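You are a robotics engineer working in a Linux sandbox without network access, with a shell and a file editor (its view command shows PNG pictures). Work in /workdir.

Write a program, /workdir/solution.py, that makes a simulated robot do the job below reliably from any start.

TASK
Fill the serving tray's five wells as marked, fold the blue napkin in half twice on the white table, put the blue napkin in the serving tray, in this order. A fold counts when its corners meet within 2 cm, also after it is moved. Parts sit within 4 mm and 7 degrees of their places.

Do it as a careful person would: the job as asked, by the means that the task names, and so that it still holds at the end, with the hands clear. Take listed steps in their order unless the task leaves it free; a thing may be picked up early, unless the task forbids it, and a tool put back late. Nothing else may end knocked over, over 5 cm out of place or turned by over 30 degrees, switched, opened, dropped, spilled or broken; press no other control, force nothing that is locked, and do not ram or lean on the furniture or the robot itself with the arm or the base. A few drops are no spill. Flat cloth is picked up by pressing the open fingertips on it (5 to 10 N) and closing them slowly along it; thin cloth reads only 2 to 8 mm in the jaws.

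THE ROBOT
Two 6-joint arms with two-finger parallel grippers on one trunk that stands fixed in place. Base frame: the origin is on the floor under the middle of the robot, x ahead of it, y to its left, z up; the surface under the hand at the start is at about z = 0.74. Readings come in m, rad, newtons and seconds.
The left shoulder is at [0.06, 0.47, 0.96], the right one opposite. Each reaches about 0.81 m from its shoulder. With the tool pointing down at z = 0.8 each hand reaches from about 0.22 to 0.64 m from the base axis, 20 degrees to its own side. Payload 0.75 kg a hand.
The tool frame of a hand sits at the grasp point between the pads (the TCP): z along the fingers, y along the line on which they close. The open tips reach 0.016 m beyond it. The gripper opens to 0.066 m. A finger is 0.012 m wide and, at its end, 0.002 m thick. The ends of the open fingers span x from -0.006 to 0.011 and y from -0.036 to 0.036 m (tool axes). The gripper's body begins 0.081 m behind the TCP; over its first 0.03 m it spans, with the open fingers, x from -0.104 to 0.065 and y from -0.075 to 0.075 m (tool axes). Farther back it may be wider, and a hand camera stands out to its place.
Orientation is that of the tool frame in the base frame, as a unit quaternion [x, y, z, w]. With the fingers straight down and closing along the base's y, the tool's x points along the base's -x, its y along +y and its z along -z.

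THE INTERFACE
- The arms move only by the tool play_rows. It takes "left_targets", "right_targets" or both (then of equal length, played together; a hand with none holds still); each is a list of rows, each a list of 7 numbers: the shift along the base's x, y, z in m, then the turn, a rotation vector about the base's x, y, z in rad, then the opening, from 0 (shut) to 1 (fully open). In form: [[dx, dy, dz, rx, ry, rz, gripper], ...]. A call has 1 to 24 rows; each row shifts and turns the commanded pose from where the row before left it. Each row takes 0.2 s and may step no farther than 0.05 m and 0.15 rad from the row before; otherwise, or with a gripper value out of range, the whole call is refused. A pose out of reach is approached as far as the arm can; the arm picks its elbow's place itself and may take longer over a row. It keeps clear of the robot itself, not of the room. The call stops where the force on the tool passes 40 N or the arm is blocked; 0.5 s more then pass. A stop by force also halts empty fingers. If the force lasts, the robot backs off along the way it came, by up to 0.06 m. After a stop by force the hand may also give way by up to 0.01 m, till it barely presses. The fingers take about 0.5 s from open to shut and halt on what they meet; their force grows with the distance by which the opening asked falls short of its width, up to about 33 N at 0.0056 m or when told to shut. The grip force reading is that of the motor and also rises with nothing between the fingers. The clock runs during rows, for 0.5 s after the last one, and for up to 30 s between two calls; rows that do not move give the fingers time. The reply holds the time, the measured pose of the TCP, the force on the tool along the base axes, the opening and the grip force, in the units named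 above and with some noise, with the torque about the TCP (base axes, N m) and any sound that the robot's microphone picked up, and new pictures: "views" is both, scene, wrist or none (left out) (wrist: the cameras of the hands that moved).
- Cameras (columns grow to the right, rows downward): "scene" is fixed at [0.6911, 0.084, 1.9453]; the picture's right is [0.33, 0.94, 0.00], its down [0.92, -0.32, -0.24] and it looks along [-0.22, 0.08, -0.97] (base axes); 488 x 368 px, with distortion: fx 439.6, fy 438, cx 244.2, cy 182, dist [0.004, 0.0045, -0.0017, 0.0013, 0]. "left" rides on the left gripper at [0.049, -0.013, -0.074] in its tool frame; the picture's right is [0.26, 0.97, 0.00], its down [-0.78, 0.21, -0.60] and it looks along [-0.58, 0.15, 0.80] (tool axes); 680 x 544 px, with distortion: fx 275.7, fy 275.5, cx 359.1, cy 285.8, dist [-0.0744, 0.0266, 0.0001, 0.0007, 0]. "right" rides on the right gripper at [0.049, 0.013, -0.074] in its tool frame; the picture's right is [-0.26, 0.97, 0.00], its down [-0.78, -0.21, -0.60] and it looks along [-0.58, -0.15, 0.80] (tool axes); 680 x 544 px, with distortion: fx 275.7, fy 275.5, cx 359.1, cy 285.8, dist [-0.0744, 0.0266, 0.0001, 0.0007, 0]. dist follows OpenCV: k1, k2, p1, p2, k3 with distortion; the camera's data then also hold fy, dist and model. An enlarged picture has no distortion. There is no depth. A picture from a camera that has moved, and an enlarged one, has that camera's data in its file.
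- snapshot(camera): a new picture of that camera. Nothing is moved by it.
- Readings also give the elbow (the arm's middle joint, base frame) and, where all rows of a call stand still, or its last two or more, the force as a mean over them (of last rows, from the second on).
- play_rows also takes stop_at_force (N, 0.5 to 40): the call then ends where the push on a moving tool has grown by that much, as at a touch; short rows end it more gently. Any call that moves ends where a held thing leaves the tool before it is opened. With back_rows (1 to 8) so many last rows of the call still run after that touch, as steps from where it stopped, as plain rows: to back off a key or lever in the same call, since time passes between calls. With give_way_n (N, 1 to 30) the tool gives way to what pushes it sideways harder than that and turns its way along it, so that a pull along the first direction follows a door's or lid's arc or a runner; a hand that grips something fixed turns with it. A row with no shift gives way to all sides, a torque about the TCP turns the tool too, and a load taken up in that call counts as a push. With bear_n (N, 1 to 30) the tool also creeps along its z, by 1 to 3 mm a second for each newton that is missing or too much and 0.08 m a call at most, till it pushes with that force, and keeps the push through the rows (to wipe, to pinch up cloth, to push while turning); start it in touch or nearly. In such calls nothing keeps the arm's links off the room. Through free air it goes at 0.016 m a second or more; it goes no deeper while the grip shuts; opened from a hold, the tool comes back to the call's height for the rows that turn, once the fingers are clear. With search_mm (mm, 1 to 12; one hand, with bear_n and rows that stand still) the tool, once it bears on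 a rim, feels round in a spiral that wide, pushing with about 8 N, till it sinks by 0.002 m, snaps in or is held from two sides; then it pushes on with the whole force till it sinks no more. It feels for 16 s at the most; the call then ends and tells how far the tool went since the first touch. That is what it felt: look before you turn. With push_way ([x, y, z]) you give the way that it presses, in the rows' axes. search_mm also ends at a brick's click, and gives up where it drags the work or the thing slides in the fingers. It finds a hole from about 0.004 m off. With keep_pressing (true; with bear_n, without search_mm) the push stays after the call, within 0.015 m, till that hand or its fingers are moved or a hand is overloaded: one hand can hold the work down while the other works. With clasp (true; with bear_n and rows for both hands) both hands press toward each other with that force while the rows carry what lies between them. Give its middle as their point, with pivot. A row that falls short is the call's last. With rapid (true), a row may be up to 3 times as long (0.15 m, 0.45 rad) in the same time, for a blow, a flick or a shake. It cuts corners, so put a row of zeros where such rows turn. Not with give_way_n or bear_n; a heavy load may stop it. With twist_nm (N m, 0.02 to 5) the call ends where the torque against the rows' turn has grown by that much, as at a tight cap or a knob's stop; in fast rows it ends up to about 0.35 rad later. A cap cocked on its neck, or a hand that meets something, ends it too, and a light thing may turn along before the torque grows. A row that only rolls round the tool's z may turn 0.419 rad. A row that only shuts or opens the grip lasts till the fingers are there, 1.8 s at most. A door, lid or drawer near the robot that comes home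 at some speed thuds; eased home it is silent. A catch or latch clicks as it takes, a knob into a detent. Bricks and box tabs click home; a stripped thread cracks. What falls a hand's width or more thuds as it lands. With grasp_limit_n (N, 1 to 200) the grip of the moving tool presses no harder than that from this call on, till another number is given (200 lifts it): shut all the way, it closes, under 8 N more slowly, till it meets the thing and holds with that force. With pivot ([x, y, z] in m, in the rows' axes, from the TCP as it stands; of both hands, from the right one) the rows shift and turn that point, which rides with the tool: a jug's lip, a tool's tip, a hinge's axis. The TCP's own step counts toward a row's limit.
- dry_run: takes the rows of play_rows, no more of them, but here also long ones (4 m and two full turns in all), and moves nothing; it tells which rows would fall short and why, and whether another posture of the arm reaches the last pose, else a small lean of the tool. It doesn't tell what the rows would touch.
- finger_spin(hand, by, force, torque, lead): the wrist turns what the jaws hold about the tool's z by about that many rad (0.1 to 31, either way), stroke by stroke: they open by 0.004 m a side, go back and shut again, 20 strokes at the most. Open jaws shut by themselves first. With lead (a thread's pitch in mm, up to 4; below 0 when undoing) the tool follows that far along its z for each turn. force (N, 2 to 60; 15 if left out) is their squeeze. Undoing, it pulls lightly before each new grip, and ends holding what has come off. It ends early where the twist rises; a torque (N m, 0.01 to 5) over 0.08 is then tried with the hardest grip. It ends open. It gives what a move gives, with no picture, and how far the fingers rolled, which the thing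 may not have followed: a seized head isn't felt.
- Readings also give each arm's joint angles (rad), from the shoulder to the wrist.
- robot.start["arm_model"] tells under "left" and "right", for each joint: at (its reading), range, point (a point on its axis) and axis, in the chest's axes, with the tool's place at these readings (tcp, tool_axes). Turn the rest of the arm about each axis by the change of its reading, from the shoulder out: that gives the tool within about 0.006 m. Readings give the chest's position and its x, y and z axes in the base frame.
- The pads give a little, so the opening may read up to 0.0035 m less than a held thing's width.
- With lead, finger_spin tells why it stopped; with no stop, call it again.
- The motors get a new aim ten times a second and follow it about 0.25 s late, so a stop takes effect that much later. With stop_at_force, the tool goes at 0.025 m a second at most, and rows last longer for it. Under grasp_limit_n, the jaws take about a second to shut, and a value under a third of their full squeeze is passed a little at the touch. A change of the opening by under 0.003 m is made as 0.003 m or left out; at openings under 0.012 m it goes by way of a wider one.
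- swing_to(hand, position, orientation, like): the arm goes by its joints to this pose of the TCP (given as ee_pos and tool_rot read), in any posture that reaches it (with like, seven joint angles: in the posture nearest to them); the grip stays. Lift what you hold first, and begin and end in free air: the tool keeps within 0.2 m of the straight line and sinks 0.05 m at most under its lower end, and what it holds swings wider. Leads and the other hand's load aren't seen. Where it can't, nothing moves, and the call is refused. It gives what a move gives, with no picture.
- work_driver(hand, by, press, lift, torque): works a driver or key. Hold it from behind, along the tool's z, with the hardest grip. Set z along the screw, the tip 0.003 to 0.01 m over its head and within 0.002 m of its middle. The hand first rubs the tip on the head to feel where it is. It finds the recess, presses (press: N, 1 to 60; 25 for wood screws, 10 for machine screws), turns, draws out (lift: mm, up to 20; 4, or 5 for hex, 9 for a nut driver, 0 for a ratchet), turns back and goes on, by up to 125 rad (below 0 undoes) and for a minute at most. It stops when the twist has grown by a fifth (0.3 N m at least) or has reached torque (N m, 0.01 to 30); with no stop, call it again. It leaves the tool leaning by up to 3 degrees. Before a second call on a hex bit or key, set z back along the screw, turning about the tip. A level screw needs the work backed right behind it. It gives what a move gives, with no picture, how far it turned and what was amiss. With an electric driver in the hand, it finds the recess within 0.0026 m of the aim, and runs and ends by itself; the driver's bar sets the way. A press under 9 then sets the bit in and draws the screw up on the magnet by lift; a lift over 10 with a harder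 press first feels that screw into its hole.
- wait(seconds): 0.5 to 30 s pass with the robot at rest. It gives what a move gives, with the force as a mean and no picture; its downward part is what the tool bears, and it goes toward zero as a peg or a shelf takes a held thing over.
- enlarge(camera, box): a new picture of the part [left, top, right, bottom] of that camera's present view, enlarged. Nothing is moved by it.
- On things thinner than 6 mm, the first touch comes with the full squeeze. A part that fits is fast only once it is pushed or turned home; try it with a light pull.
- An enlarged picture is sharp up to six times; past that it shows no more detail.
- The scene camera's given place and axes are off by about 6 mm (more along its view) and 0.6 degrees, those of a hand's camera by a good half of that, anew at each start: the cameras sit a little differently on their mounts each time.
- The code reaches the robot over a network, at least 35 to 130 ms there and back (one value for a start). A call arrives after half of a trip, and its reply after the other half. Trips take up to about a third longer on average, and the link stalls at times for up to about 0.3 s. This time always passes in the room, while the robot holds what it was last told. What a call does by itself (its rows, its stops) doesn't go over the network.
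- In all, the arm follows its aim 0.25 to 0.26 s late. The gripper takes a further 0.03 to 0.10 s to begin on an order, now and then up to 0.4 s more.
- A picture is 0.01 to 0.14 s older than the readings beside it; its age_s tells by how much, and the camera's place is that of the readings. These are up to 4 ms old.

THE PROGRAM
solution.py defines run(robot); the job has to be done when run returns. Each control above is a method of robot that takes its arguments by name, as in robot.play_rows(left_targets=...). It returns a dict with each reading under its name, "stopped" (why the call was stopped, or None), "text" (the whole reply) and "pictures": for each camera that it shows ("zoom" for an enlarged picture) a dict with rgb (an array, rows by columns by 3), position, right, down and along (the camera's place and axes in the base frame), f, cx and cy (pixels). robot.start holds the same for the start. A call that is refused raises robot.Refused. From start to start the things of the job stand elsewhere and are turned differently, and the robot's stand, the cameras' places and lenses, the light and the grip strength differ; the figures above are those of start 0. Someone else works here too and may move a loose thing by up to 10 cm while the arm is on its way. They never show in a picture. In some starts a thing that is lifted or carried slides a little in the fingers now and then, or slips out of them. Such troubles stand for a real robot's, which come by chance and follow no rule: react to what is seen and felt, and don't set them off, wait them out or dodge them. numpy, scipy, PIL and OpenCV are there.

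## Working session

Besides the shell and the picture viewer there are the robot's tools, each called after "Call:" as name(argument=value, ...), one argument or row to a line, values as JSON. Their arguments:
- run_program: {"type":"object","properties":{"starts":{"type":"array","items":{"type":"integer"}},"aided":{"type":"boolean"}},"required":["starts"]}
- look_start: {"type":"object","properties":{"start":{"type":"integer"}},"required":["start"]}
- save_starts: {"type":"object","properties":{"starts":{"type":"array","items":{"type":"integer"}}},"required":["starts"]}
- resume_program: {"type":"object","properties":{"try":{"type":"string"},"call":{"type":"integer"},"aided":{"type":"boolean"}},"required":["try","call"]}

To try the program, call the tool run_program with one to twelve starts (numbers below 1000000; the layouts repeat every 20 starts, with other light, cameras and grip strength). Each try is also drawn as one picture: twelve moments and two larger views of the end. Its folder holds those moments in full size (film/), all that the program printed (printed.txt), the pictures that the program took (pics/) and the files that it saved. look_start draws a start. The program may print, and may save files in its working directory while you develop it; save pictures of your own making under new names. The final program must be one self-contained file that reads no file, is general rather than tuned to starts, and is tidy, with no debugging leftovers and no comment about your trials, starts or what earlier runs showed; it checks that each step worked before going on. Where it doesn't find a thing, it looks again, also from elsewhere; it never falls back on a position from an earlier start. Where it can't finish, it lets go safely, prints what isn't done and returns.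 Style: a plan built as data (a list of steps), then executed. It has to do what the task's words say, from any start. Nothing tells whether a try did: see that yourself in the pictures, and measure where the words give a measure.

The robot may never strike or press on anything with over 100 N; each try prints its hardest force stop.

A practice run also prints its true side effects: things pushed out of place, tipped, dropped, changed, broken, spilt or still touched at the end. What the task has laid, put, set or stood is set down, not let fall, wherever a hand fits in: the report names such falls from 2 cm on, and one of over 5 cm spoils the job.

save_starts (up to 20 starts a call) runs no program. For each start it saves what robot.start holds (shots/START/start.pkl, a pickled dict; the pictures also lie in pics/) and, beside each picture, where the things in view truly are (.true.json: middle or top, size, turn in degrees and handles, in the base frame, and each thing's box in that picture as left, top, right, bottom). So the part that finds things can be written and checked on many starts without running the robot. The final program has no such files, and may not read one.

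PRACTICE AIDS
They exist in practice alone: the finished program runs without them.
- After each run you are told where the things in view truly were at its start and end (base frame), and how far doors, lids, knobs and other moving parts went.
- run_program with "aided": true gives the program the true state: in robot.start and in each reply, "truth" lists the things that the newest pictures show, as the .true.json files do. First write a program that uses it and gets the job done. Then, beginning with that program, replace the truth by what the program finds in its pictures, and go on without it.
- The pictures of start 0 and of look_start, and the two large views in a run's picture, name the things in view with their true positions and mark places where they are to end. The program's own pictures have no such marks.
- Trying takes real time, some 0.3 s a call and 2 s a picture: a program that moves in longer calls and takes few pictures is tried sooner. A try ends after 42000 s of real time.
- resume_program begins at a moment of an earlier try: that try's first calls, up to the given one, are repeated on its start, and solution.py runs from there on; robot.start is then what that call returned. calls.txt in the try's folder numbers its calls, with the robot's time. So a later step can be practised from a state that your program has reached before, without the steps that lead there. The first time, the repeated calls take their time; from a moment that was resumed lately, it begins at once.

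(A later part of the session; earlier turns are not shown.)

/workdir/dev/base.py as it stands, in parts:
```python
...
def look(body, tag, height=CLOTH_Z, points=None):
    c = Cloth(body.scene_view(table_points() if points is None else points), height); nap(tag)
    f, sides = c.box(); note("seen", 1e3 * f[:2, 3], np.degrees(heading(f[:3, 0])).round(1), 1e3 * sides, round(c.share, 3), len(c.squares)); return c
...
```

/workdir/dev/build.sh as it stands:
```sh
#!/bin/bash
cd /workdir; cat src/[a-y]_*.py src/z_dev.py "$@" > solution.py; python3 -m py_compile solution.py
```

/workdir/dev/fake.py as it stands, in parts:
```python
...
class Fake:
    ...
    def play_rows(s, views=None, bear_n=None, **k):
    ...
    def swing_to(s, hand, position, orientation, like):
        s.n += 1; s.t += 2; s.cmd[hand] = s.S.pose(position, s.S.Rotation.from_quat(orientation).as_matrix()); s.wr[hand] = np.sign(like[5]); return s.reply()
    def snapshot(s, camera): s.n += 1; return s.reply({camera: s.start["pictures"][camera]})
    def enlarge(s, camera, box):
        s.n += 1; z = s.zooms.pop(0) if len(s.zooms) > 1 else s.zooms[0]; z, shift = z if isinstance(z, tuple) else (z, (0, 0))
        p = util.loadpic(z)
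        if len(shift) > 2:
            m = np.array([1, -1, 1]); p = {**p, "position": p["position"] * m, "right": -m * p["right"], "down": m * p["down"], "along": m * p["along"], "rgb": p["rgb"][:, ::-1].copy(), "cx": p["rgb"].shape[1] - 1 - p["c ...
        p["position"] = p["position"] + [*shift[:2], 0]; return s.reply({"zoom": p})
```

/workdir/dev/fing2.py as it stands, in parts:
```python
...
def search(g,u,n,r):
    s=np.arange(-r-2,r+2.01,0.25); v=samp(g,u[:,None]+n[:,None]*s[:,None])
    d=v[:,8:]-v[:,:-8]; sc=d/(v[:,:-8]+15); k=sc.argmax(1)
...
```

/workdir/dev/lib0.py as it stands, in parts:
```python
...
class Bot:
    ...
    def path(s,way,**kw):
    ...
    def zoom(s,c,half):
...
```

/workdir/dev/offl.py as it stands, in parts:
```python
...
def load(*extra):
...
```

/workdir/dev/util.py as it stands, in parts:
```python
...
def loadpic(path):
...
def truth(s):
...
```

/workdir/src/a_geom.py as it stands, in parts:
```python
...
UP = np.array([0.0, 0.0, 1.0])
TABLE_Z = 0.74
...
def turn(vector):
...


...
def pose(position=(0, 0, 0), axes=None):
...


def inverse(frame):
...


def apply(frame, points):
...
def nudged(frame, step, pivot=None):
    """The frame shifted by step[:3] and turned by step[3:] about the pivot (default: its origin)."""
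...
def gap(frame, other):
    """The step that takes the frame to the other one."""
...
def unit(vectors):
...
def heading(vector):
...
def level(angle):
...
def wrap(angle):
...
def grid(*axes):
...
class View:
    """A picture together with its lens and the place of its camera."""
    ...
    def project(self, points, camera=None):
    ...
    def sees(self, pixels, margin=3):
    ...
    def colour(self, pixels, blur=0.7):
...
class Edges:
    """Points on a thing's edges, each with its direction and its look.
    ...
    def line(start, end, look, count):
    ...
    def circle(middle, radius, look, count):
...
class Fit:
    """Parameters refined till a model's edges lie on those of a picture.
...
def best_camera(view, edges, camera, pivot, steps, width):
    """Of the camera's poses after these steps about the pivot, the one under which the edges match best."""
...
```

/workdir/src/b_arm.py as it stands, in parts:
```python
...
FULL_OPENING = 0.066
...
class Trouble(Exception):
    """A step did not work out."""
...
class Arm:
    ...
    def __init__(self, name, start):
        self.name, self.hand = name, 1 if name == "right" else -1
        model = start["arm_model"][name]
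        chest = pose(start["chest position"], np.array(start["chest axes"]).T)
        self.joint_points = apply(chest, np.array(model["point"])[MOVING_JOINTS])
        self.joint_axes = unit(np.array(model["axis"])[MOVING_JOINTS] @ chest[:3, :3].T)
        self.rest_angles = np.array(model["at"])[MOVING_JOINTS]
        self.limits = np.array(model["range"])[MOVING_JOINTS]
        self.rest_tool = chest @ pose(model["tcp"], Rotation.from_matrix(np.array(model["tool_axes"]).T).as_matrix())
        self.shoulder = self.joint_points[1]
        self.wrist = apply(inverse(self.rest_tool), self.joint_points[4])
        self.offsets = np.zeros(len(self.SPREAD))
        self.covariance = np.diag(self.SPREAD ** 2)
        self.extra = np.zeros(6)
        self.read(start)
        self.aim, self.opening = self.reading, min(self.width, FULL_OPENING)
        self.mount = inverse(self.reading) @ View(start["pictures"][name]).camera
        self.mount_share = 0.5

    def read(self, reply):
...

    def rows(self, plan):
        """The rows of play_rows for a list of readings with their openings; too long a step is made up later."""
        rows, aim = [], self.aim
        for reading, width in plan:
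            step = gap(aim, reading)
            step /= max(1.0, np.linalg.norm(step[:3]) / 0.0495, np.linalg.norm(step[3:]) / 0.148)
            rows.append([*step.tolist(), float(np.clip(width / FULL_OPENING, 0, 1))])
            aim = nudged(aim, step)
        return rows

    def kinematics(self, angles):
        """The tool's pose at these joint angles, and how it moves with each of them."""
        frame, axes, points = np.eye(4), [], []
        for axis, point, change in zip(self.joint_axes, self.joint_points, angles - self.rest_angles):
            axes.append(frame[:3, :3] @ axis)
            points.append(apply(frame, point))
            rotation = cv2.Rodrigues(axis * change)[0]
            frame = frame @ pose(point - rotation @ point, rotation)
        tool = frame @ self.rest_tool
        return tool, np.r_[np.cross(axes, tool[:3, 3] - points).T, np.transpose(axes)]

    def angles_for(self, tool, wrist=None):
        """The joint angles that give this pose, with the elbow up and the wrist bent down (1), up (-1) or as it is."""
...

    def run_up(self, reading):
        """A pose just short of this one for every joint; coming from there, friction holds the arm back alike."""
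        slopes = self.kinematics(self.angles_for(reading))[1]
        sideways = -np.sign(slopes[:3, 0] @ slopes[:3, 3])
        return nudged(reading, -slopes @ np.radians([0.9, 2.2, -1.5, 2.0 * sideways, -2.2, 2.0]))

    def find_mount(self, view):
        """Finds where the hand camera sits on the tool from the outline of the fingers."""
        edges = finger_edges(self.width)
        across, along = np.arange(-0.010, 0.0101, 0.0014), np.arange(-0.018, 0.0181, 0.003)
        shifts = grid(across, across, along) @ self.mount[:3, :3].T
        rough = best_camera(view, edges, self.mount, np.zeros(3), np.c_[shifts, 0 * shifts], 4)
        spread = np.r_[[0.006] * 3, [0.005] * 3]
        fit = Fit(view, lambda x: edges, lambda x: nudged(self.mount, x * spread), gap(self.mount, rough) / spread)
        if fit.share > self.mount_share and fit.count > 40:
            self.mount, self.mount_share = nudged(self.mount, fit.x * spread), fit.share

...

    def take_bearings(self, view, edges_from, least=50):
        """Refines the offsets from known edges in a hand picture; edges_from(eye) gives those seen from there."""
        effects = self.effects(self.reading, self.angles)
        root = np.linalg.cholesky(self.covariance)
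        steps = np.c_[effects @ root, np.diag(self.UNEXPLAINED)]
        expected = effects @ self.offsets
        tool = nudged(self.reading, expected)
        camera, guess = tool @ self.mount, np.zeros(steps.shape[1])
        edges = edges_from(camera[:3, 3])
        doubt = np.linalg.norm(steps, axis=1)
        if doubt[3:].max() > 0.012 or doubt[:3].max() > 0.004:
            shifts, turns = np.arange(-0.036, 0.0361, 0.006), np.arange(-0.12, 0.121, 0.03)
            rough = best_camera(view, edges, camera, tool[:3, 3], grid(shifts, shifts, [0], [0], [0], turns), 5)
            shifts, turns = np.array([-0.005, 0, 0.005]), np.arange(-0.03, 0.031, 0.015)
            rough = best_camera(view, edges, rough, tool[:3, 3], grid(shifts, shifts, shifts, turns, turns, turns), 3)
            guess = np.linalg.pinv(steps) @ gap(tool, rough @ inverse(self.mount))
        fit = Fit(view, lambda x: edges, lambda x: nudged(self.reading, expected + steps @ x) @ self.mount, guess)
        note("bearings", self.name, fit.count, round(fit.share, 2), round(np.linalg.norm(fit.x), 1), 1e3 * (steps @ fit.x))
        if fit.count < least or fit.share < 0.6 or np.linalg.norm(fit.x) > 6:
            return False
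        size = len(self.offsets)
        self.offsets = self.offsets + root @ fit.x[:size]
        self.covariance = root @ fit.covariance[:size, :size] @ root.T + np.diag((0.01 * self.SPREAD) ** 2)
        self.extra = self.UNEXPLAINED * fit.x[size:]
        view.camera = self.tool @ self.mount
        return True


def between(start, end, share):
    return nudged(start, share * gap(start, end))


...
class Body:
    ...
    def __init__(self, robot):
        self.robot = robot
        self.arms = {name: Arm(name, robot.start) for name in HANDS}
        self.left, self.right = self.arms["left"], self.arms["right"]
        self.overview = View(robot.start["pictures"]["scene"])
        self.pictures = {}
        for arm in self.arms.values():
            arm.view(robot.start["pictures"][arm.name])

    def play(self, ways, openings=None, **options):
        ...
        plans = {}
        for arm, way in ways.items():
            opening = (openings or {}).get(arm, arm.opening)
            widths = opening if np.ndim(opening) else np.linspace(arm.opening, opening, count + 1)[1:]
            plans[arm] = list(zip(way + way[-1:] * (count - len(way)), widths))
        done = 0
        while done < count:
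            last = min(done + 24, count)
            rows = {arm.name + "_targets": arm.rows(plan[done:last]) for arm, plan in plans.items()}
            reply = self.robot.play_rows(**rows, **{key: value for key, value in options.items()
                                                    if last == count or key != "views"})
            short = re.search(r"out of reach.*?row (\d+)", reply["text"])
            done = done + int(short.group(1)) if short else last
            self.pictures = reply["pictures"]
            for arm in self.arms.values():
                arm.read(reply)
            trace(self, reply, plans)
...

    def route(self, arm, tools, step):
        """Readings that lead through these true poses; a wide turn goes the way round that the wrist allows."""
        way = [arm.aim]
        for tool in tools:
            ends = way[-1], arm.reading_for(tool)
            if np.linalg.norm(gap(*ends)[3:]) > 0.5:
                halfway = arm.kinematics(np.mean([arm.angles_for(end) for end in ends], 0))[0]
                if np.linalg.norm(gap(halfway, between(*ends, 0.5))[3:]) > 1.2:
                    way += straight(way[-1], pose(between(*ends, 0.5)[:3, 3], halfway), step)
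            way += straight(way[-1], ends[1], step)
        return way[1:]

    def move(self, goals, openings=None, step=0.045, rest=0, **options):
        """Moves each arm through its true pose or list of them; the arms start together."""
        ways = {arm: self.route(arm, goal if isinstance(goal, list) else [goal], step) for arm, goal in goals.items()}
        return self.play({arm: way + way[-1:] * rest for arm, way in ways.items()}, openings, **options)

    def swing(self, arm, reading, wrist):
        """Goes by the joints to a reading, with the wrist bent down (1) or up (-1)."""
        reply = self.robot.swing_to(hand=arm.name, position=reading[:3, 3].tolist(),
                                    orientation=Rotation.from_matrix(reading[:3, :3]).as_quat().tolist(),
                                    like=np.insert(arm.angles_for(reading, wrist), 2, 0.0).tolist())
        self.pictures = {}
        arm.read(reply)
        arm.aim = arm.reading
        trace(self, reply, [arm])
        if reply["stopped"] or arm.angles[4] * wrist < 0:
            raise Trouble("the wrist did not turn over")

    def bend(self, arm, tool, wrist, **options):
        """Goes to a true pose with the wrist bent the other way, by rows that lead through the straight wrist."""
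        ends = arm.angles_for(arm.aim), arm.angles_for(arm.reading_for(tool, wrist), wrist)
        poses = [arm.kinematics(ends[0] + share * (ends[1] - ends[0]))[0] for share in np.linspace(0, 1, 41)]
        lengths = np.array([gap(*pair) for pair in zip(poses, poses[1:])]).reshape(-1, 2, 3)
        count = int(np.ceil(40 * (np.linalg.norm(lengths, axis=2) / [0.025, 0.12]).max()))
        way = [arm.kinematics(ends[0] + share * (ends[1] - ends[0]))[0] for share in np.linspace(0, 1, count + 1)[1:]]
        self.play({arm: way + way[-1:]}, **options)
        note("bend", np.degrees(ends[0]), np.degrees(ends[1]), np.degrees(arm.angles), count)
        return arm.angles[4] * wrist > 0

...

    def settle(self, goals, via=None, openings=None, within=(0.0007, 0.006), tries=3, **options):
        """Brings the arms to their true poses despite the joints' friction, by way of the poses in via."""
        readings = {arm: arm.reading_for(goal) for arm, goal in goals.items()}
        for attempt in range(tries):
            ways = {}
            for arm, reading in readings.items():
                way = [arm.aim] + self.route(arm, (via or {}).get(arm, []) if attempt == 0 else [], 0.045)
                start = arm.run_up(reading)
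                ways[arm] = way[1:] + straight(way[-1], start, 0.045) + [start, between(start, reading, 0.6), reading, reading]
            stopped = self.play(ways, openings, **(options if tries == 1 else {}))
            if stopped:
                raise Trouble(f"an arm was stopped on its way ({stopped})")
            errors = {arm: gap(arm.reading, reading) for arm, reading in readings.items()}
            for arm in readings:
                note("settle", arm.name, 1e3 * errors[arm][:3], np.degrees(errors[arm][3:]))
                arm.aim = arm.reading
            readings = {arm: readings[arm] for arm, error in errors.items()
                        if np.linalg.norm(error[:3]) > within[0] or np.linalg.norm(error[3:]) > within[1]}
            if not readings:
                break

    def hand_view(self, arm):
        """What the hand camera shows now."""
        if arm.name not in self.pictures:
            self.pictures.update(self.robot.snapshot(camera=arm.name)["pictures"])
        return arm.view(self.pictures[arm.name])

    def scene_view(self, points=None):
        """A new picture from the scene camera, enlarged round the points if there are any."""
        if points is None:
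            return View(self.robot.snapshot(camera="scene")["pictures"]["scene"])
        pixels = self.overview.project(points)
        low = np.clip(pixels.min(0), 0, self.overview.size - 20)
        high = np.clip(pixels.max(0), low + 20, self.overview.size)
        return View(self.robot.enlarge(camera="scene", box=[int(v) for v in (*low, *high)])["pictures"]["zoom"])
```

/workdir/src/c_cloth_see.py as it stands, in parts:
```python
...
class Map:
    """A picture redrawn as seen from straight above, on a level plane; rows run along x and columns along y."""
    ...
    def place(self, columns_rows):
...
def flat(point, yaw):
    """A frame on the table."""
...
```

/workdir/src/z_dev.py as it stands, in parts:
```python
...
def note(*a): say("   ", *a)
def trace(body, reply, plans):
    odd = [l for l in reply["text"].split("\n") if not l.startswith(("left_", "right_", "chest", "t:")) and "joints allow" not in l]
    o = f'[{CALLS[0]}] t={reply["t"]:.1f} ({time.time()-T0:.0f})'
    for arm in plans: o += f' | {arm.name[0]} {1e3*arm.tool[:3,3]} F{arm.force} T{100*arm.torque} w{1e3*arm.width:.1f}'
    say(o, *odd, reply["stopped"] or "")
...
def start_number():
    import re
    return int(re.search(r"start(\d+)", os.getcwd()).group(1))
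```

```bash
cd /workdir && cp src/b_arm.py dev/old_b_arm.py && python3 - <<'E'
import re
s=open('src/b_arm.py').read()
s=s.replace('''        self.aim, self.opening = self.reading, min(self.width, FULL_OPENING)
''','''        self.senses = np.zeros(6)
        self.restart(self.reading)
        self.opening = min(self.width, FULL_OPENING)
''')
old=s[s.index('    def rows(self, plan):'):s.index('    def kinematics(self, angles):')]
new='''    def restart(self, command):
        """Takes note that the robot holds this command and has come to rest."""
        self.command, self.aim, self.trim = command, self.reading, np.zeros(6)

    def correct(self):
        """Takes what the arm has fallen short of its aim as something to make up for in the next short moves."""
        self.trim, self.aim = self.trim + gap(self.reading, self.aim), self.reading

    def lead(self, angles):
        """How far the command has to be ahead of the reading to make up for weight and for the joints' friction."""
        tool, slopes = self.kinematics(angles)
        lever = -slopes[2] - np.cross(slopes[3:].T, tool[:3, :3] @ self.wrist)[:, 2]
        sag = [0, 3.02 * lever[1] - 0.23, 0.98 * lever[2] + 0.21, 0, 0.04 - 2.24 * slopes[2, 4], 0]
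        slack = np.array([0.25, 0.03 + 1.46 * lever[1], 0.47, 0.12, 0.08, 0.32])
        return slopes @ np.radians(0.9 * slack * self.senses - sag)

    def rows(self, plan, plain):
        """The rows of play_rows for a list of readings with their openings, and the command after each of them.

        Plain rows keep the lead as it is. A row that moves the fingers gets a small shift, or it would wait for them.
        """
        rows, commands, aim, angles, opening = [], [self.command], self.aim, self.angles_for(self.aim), self.opening
        for reading, width in plan:
            if plain:
                command = nudged(reading, gap(self.aim, self.command))
            else:
                before, angles = angles, self.angles_for(reading)
                self.senses = np.clip(self.senses + wrap(angles - before) / 0.001, -1, 1)
                self.trim *= np.exp(-np.linalg.norm(gap(aim, reading)[:3]) / 0.1)
                command = nudged(reading, self.lead(angles) + self.trim)
            step = gap(commands[-1], command)
            if len(plan) > 2 and width != opening and np.linalg.norm(step[:2]) < 0.00095:
                step[:2] += unit(reading[:2, 0]) * np.copysign(0.001, step[:2] @ reading[:2, 0])
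            step /= max(1.0, np.linalg.norm(step[:3]) / 0.0495, np.linalg.norm(step[3:]) / 0.148)
            rows.append([*step.tolist(), float(np.clip(width / FULL_OPENING, 0, 1))])
            commands.append(nudged(commands[-1], step))
            aim, opening = reading, width
        return rows, commands[1:]

'''
s=s.replace(old,new)
old=s[s.index('    def run_up(self, reading):'):s.index('    def find_mount(self, view):')]
s=s.replace(old,'')
old=s[s.index('            rows = {arm.name + "_targets"'):s.index('    def route(self')]
new='''            parts = {arm: arm.rows(plan[done:last], "bear_n" in options) for arm, plan in plans.items()}
            reply = self.robot.play_rows(**{arm.name + "_targets": rows for arm, (rows, _) in parts.items()},
                                         **{key: options[key] for key in options if last == count or key != "views"})
            short = re.search(r"out of reach.*?row (\\d+)", reply["text"])
            played = int(short.group(1)) if short else last - done
            done += played
            self.pictures = reply["pictures"]
            for arm in self.arms.values():
                arm.read(reply)
            for arm, plan in plans.items():
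                (arm.aim, arm.opening), arm.command = plan[done - 1], parts[arm][1][played - 1]
            trace(self, reply, plans)
            astray = max(np.linalg.norm(gap(arm.reading, arm.aim)[:3]) for arm in plans)
            for arm in plans:
                if reply["stopped"] or "bear_n" in options or f"{arm.name} hand out of" in reply["text"]:
                    arm.restart(arm.reading)
            if reply["stopped"]:
                return reply["stopped"]
            if short and astray > 0.04:
                raise Trouble("a pose is out of the arm's reach")
        return None

'''
s=s.replace(old,new)
old=s[s.index('        reply = self.robot.swing_to('):s.index('    def bend(self')]
new='''        angles = arm.angles_for(reading, wrist)
        arm.senses = np.clip(arm.senses + (angles - arm.angles) / 0.001, -1, 1)
        command = nudged(reading, arm.lead(angles))
        reply = self.robot.swing_to(hand=arm.name, position=command[:3, 3].tolist(),
                                    orientation=Rotation.from_matrix(command[:3, :3]).as_quat().tolist(),
                                    like=np.insert(angles, 2, 0.0).tolist())
        self.pictures = {}
        arm.read(reply)
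        arm.aim = reading
        trace(self, reply, [arm])
        arm.restart(arm.reading if reply["stopped"] else command)
        if reply["stopped"] or arm.angles[4] * wrist < 0:
            raise Trouble("the wrist did not turn over")

'''
s=s.replace(old,new)
old=s[s.index('    def settle(self'):s.index('    def hand_view(self')]
new='''    def travel(self, goals, openings=None, **options):
        """Moves through free air and notes how far each arm fell short."""
        stopped = self.move(goals, openings, rest=1, **options)
        if stopped:
            raise Trouble(f"an arm was stopped on its way ({stopped})")
        for arm in goals:
            arm.correct()

    def settle(self, goals, within=0.0015, tries=3):
        """Brings the arms to their true poses despite the joints' friction."""
        for _ in range(tries):
            self.travel(goals)
            goals = {arm: goal for arm, goal in goals.items() if np.linalg.norm(gap(arm.tool, goal)[:3]) > within}
            if not goals:
                break

'''
s=s.replace(old,new)
s=s.replace('step=0.045, rest=0','step=0.04, rest=0')
# scene camera correction
s=s.replace('''        self.pictures = {}
        for arm in self.arms.values():
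            arm.view(''','''        self.scene_shift = np.zeros(3)
        self.pictures = {}
        for arm in self.arms.values():
            arm.view(''')
old=s[s.index('        if points is None:\n            return View('):]
new='''        if points is None:
            view = View(self.robot.snapshot(camera="scene")["pictures"]["scene"])
        else:
            pixels = self.overview.project(points)
            low = np.clip(pixels.min(0), 0, self.overview.size - 20)
            high = np.clip(pixels.max(0), low + 20, self.overview.size)
            view = View(self.robot.enlarge(camera="scene", box=[int(v) for v in (*low, *high)])["pictures"]["zoom"])
        view.camera[:3, 3] += self.scene_shift
        return view
'''
s=s.replace(old,new)
# bearings with a loose thing
old=s[s.index('    def take_bearings('):s.index('def between(')]
new='''    def take_bearings(self, view, edges_from, loose=0.0, least=50):
        """Refines the offsets from known edges in a hand picture; edges_from(eye) gives those seen from there.

        The thing with these edges may have slid by about the distance loose. Returns how it has moved, or None if
        the edges are not found.
        """
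        effects = self.effects(self.reading, self.angles)
        root = np.linalg.cholesky(self.covariance)
        expected = effects @ self.offsets
        tool = nudged(self.reading, expected)
        slides = loose * np.eye(6)[:, [0, 1, 5]] * [1, 1, 3]
        steps = np.c_[effects @ root, np.diag(self.UNEXPLAINED), slides]
        camera, guess = tool @ self.mount, np.zeros(steps.shape[1])
        edges = edges_from(camera[:3, 3])
        doubt = np.linalg.norm(steps, axis=1)
        rough = camera
        if doubt[3:].max() > 0.02 or doubt[:3].max() > 0.006:
            shifts, turns = np.arange(-0.036, 0.0361, 0.006), np.arange(-0.12, 0.121, 0.03)
            rough = best_camera(view, edges, camera, tool[:3, 3], grid(shifts, shifts, [0], [0], [0], turns), 5)
        if doubt[3:].max() > 0.012 or doubt[:3].max() > 0.003:
            shifts, turns = np.array([-0.005, 0, 0.005]), np.arange(-0.03, 0.031, 0.015)
            rough = best_camera(view, edges, rough, tool[:3, 3], grid(shifts, shifts, shifts, turns, turns, turns), 3)
            guess = np.linalg.pinv(steps) @ gap(tool, rough @ inverse(self.mount))
        fit = Fit(view, lambda x: edges, lambda x: nudged(self.reading, expected + steps @ x) @ self.mount, guess)
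        note("bearings", self.name, fit.count, round(fit.share, 2), round(np.linalg.norm(fit.x), 1), 1e3 * (steps @ fit.x), 1e3 * fit.x[-3:] * loose)
        if fit.count < least or fit.share < 0.55 or np.linalg.norm(fit.x) > 6:
            return None
        size = len(self.offsets)
        self.offsets = self.offsets + root @ fit.x[:size]
        self.covariance = root @ fit.covariance[:size, :size] @ root.T + np.diag((0.01 * self.SPREAD) ** 2)
        self.extra = self.UNEXPLAINED * fit.x[size:size + 6]
        view.camera = self.tool @ self.mount
        return nudged(np.eye(4), -slides @ fit.x[-3:], self.tool[:3, 3])


'''
s=s.replace(old,new)
open('src/b_arm.py','w').write(s)
z=open('src/z_dev.py').read()
z=z.replace('''F{arm.force} T{100*arm.torque} w{1e3*arm.width:.1f}''','''e{1e3*gap(arm.aim,arm.reading)[:3]} F{arm.force.round()} w{1e3*arm.width:.1f}''')
open('src/z_dev.py','w').write(z)
E
cat > src/d_tray_see.py <<'E'


# ---------------------------------------------------------------- seeing the tray and its parts

# The tray's frame lies on the table under its middle, with x along the row of wells and y toward that row.
TRAY_HALF = np.array([0.1495, 0.165])
BLOCK_Y, BLOCK_TOP, RIM_TOP, FLOOR_TOP, WELL_FLOOR = 0.075, 0.032, 0.0242, 0.006, 0.018
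WELL_Y, LABEL_Y, LABEL_HALF = 0.1283, 0.087, np.array([0.02235, 0.00776])
BAY_MIDDLE, BAY_HALF = np.array([0.0, -0.0415, FLOOR_TOP]), np.array([0.141, 0.115])
TRAY_BOXES = np.array([[[-0.15, 0.073, 0], [0.15, 0.165, BLOCK_TOP]], [[-0.15, -0.165, 0], [0.15, -0.156, RIM_TOP]],
                       [[-0.15, -0.165, 0], [-0.141, 0.075, RIM_TOP]], [[0.141, -0.165, 0], [0.15, 0.075, RIM_TOP]],
                       [[-1, -1, -1], [1, 1, FLOOR_TOP]]])
WELL_LOOK, SIDE_LOOK = (0.45, 0.5, 0.5, 0.0), (0.5, 0.75, 0.9, 0.5)
CORNER_SIGNS = np.array([[-1, -1], [1, -1], [1, 1], [-1, 1]])

# A part's top is a bright ring, or a disc where its wall is 0; hue is log(red / green) and log(blue / green) there.
# It is held depth below its top. Its well lies behind the label with its name, which has the given look.
Part = namedtuple("Part", "name radius height wall hue contrast depth well_x well_radius label")
GLASS = Part("juice glass", 0.028, 0.080, 0.0024, (0.05, 0.0), 0.1, 0.012, -0.11246, 0.02733, (-0.46, -0.77, -0.91, 0.4))
DIP = Part("dip pot", 0.025, 0.046, 0.003, (-0.4, -0.3), 0.3, 0.005, -0.04316, 0.02436, (0.09, -0.54, -0.36, 0.25))
BUTTER = Part("butter pot", 0.0215, 0.042, 0.003, (0.15, -0.9), 0.3, 0.005, 0.02012, 0.02084, (-0.64, -0.76, -0.15, 0.35))
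SALT = Part("salt shaker", 0.013, 0.0535, 0.0, (0.03, 0.0), 0.4, 0.011, 0.07341, 0.01531, (-0.69, -0.91, -1.03, 0.45))
PEPPER = Part("pepper shaker", 0.013, 0.0535, 0.0, (0.03, 0.0), 0.4, 0.011, 0.12135, 0.01518, (0.6, 0.43, 0.3, 0.0))
PARTS = (BUTTER, DIP, SALT, PEPPER, GLASS)


def ring(count):
    angles = np.arange(count) * 2 * np.pi / count
    return np.stack([np.cos(angles), np.sin(angles), 0 * angles], 1)


def tray_edges(eye):
    """The tray's edges as seen from this point, all in the tray's frame."""
    edges = Edges()
    for part in PARTS:
        edges += Edges.circle([part.well_x, WELL_Y, BLOCK_TOP], part.well_radius, WELL_LOOK, 24)
        corners = np.c_[[part.well_x, LABEL_Y] + CORNER_SIGNS * LABEL_HALF, [BLOCK_TOP] * 4]
        for index, count in enumerate((11, 4, 11, 4)):
            edges += Edges.line(corners[index], corners[(index + 1) % 4], part.label, count)
    x, y = TRAY_HALF
    corners = np.array([[-x, -y], [x, -y], [x, BLOCK_Y], [x, y], [-x, y], [-x, BLOCK_Y]])
    for start, end in zip(corners, np.roll(corners, -1, 0)):
        facing = np.cross([*(end - start), 0], UP)[:2] @ (eye[:2] - start) > 0
        height = 0 if facing else BLOCK_TOP if min(start[1], end[1]) >= BLOCK_Y else RIM_TOP
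        edges += Edges.line([*start, height], [*end, height], SIDE_LOOK, int(np.linalg.norm(end - start) / 0.008))
    return edges


def spot_tray(view):
    """The tray's frame, roughly: where its brown shape and its two coloured labels match the picture best."""
    plan = Map(view, (0.0, -0.6), (1.1, 0.85), TABLE_Z + RIM_TOP, 0.005)
    red, green, blue = np.moveaxis(np.log(plan.shade + 0.03), -1, 0)
    brown = np.clip((red - blue - 0.15) / 0.15, 0, 1) * (green < -0.6) * (red > green)
    layers = np.dstack([brown, blue > -0.4, green - red > 0.25, (green - blue > 0.5) & (green > -0.8)]).astype(np.float32)
    offsets = np.arange(-48, 49) * plan.cell
    options = []
    for yaw in np.radians(np.arange(0, 360, 4)):
        local = (grid(offsets, offsets, [0]) @ turn(UP * yaw)).reshape(len(offsets), len(offsets), 3)[..., :2]
        beyond = (abs(local) - TRAY_HALF).max(-1)
        labels = [(abs(local - [part.well_x, LABEL_Y]) < LABEL_HALF + 0.002).all(-1) for part in (DIP, BUTTER)]
        shapes = [beyond < 0, (beyond > 0) & (beyond < 0.02), *labels]
        template = np.dstack([shape * weight / shape.sum() for shape, weight in zip(shapes, (3, 1, 0.6, 0.6))])
        _, score, _, cell = cv2.minMaxLoc(cv2.matchTemplate(layers, template.astype(np.float32), cv2.TM_CCORR))
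        options.append((score, yaw, plan.place(np.add(cell, 48))[0]))
    _, yaw, middle = max(options, key=lambda option: option[0])
    return flat(middle, yaw)


def fit_tray(view, frame):
    """The tray's frame from a rough one, and how far the scene camera has to be moved for its size to be right."""
    camera = inverse(frame) @ view.camera
    edges, shifts = tray_edges(camera[:3, 3]), np.arange(-0.018, 0.0181, 0.003)
    rough = best_camera(view, edges, camera, np.zeros(3), grid(shifts, shifts, [0], [0], [0], 4 * shifts), 3)
    steps = np.c_[np.eye(6)[:, [0, 1, 5]] * [0.01, 0.01, 0.05], np.r_[0.015 * unit(rough[:3, 3]), 0, 0, 0]]
    fit = Fit(view, lambda x: edges, lambda x: nudged(rough, steps @ x, np.zeros(3)), np.zeros(4), (5, 3, 3))
    note("tray fit", fit.count, round(fit.share, 2), 1e3 * steps @ fit.x)
    if fit.share < 0.45:
        raise Trouble("the tray is not in sight")
    frame = view.camera @ inverse(nudged(rough, steps[:, :3] @ fit.x[:3], np.zeros(3)))
    return frame, frame[:3, :3] @ steps[:3, 3] * fit.x[3]


def top_match(view, part, frame, steps, width):
    """How well the picture shows the part's top after each of these steps from the frame at its middle; 1 is best."""
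    radii = part.radius + np.array([width, -width, width - part.wall, -width - part.wall][:4 if part.wall else 2])
    circles = (radii[:, None, None] * ring(36)).reshape(-1, 3) @ frame[:3, :3].T
    points = frame[:3, 3] + steps[:, None, :3] + circles + np.cross(steps[:, None, 3:], circles)
    pixels = view.project(points).reshape(len(steps), len(radii), -1, 2)
    colours = np.log(view.colour(pixels) + 8)
    hues = colours[:, 1, :, ::2] - colours[:, 1, :, 1:2]
    light = colours[..., 1:].mean(-1) if part.hue[1] > -0.1 else colours[..., 1]
    rises = [light[:, 1] - light[:, 0]] + ([light[:, 2] - light[:, 3]] if part.wall else [])
    rise = np.mean([np.maximum(np.tanh(rise / part.contrast), -0.4) for rise in rises], 0)
    seen = view.sees(pixels[:, 0])
    return (rise * np.exp(-((hues - part.hue) ** 2).sum(-1) / 0.3) * seen).sum(1) / np.maximum(seen.sum(1), 22)


def refine_top(view, part, frame, ways, reach):
    """The frame of the part's top, sought up to reach along each of the ways (steps of length 1), and its match."""
    for spacing, width in ((0.0015, 0.0014), (0.0005, 0.001), (0.00017, 0.0008)):
        offsets = spacing * np.arange(-round(reach / spacing), round(reach / spacing) + 1)
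        steps = grid(*[offsets] * len(ways)) @ ways
        scores = top_match(view, part, frame, steps, width)
        frame, reach = nudged(frame, steps[scores.argmax()]), spacing
    return frame, scores.max()


def side_light(view, part, top):
    """How light the part's side is where it faces the camera."""
    facing = level(heading(view.camera[:3, 3] - top))
    points = top + part.radius * facing - np.outer(np.linspace(0.022, 0.042, 6), UP)
    return view.colour(view.project(points))[:, 2].mean() / view.white


def spot_parts(view, parts, middle, reach, height, taken):
    """The frames of these parts' tops where they stand at this height, apart from the places that are taken."""
    offsets = np.arange(-reach, reach, 0.002)
    found = {}
    for part in parts:
        frame, steps = pose([*middle[:2], height + part.height]), grid(offsets, offsets, [0], [0], [0], [0])
        for other, top in {**taken, **found}.items():
            steps = steps[np.linalg.norm((frame[:3, 3] + steps[:, :3] - top[:3, 3])[:, :2], axis=1)
                          > 0.9 * (part.radius + other.radius)]
        scores = np.concatenate([top_match(view, part, frame, chunk, 0.0015) for chunk in np.array_split(steps, 20)])
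        top, score = refine_top(view, part, nudged(frame, steps[scores.argmax()]), np.eye(6)[:2], 0.003)
        note("spotted", part.name, round(score, 2), 1e3 * top[:3, 3])
        if score > 0.3:
            found[part] = top
    if SALT in found and PEPPER in found:
        found[PEPPER], found[SALT] = sorted((found[SALT], found[PEPPER]), key=lambda top: side_light(view, SALT, top[:3, 3]))
    return found
E
sed -i 's/^import re$/import re\nfrom collections import namedtuple/' src/a_geom.py
cat > dev/t25.py <<'E'
import sys, glob, time; sys.path.insert(0,'dev')
import numpy as np, offl, util
S=offl.load()
for s in range(20):
    st=offl.start(s); v=S.View(st['pictures']['scene']); t=util.truth(s)['serving tray']; t0=time.time()
    f=S.spot_tray(v); print(s,1e3*(f[:2,3]-t['centre'][:2]),np.degrees(S.wrap(S.heading(f[:3,0])-np.radians(t['yaw']))).round(1),round(time.time()-t0,2))
for s in (9,5,0):
    v=S.View(util.loadpic(sorted(glob.glob(f'runs/006_start{s}/pics/*zoom.png'))[0])); T=util.truth(s); t=T['serving tray']; t0=time.time()
    f,sh=S.fit_tray(v,S.spot_tray(v)); v.camera[:3,3]+=sh; print(s,1e3*(f[:2,3]-t['centre'][:2]),np.degrees(S.wrap(S.heading(f[:3,0])-np.radians(t['yaw']))).round(1),1e3*sh)
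    for p,top in S.spot_parts(v,S.PARTS,S.apply(f,S.BAY_MIDDLE),0.17,0.746,{}).items(): print(p.name,1e3*S.apply(S.inverse(f),top[:3,3]),round(S.side_light(v,p,top[:3,3]),2))
    print(time.time()-t0)
E
python3 dev/t25.py
```

```text
0 [ -8. -10.] -2.0 0.78
1 [  7. -11.] 2.0 0.79
2 [ 0. -8.] 0.0 0.78
3 [ -3. -12.] 1.0 0.77
4 [10. 11.] -2.0 0.81
5 [ 4. 13.] -1.0 0.8
6 [0. 3.] 1.0 0.77
7 [-1.  0.] -1.0 0.8
8 [-8.  1.] 2.0 0.77
9 [ 4. -2.] -1.0 0.77
10 [ -8. -13.] -0.0 0.82
11 [ 3. 16.] 3.0 0.78
12 [-7. -6.] 0.0 0.77
13 [-16.  21.] -2.0 0.76
14 [-8. -5.] -2.0 0.77
15 [17. -4.] -3.0 0.79
16 [2. 9.] 1.0 0.83
17 [19.  4.] -2.0 0.82
18 [13. -2.] 1.0 1.0
19 [-2. -9.] -3.0 0.84
    tray fit 423 0.99 [ 1.5 -1.6  4.2  0.   0.   3.4]
9 [ 1.6 -1.5] -0.5 [-1.  -1.1  4.2]
    spotted butter pot 0.66 [343.7 407.9 788. ]
    spotted dip pot 0.76 [341.2 307.9 792. ]
    spotted salt shaker 0.8 [440.2 440.8 799.5]
    spotted pepper shaker 0.81 [437.7 355.6 799.5]
    spotted juice glass 0.81 [435.2 260.6 826. ]
butter pot [ -59.7 -105.6   48. ] 0.22
dip pot [  40.4 -105.5   52. ] 0.25
salt shaker [-95.  -10.   59.5] 0.58
pepper shaker [ -9.8 -10.2  59.5] 0.16
juice glass [ 85.2 -10.3  86. ] 0.46
3.3053407669067383
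    tray fit 380 0.89 [ 3.1  1.6 -4.1  0.   0.  -1. ]
5 [ 7.4 16.5] -0.3 [-0.6  2.3 -4.1]
    spotted butter pot 0.74 [577.1 331.8 788. ]
    spotted dip pot 0.68 [593.6 430.6 792. ]
    spotted salt shaker 0.71 [478.2 311.8 799.5]
    spotted pepper shaker 0.72 [491.9 396.1 799.5]
    spotted juice glass 0.64 [506.9 490.5 826. ]
butter pot [ -60.6 -104.7   48. ] 0.13
dip pot [  39.6 -105.1   52. ] 0.13
salt shaker [-96.3 -10.4  59.5] 0.32
pepper shaker [-10.8 -10.3  59.5] 0.07
juice glass [ 84.7 -10.   86. ] 0.33
3.4254884719848633
    tray fit 377 0.88 [ 1.3  2.4 -1.2  0.   0.   6.4]
0 [ -8.8 -11. ] -0.3 [-0.1  0.2 -1.2]
    spotted butter pot 0.67 [659.4 261.4 788. ]
    spotted dip pot 0.8 [666.8 361.4 792. ]
    spotted salt shaker 0.83 [568.9 318.4 799.5]
    spotted pepper shaker 0.71 [562.3 234.  799.5]
    spotted juice glass 0.82 [575.3 413.4 826. ]
butter pot [ -59.9 -105.    48. ] 0.25
dip pot [  40.4 -104.8   52. ] 0.21
salt shaker [-94.4 -10.2  59.5] 0.3
pepper shaker [ -9.9 -10.5  59.5] 0.15
juice glass [85.4 -9.7 86. ] 0.36
3.2910521030426025
```

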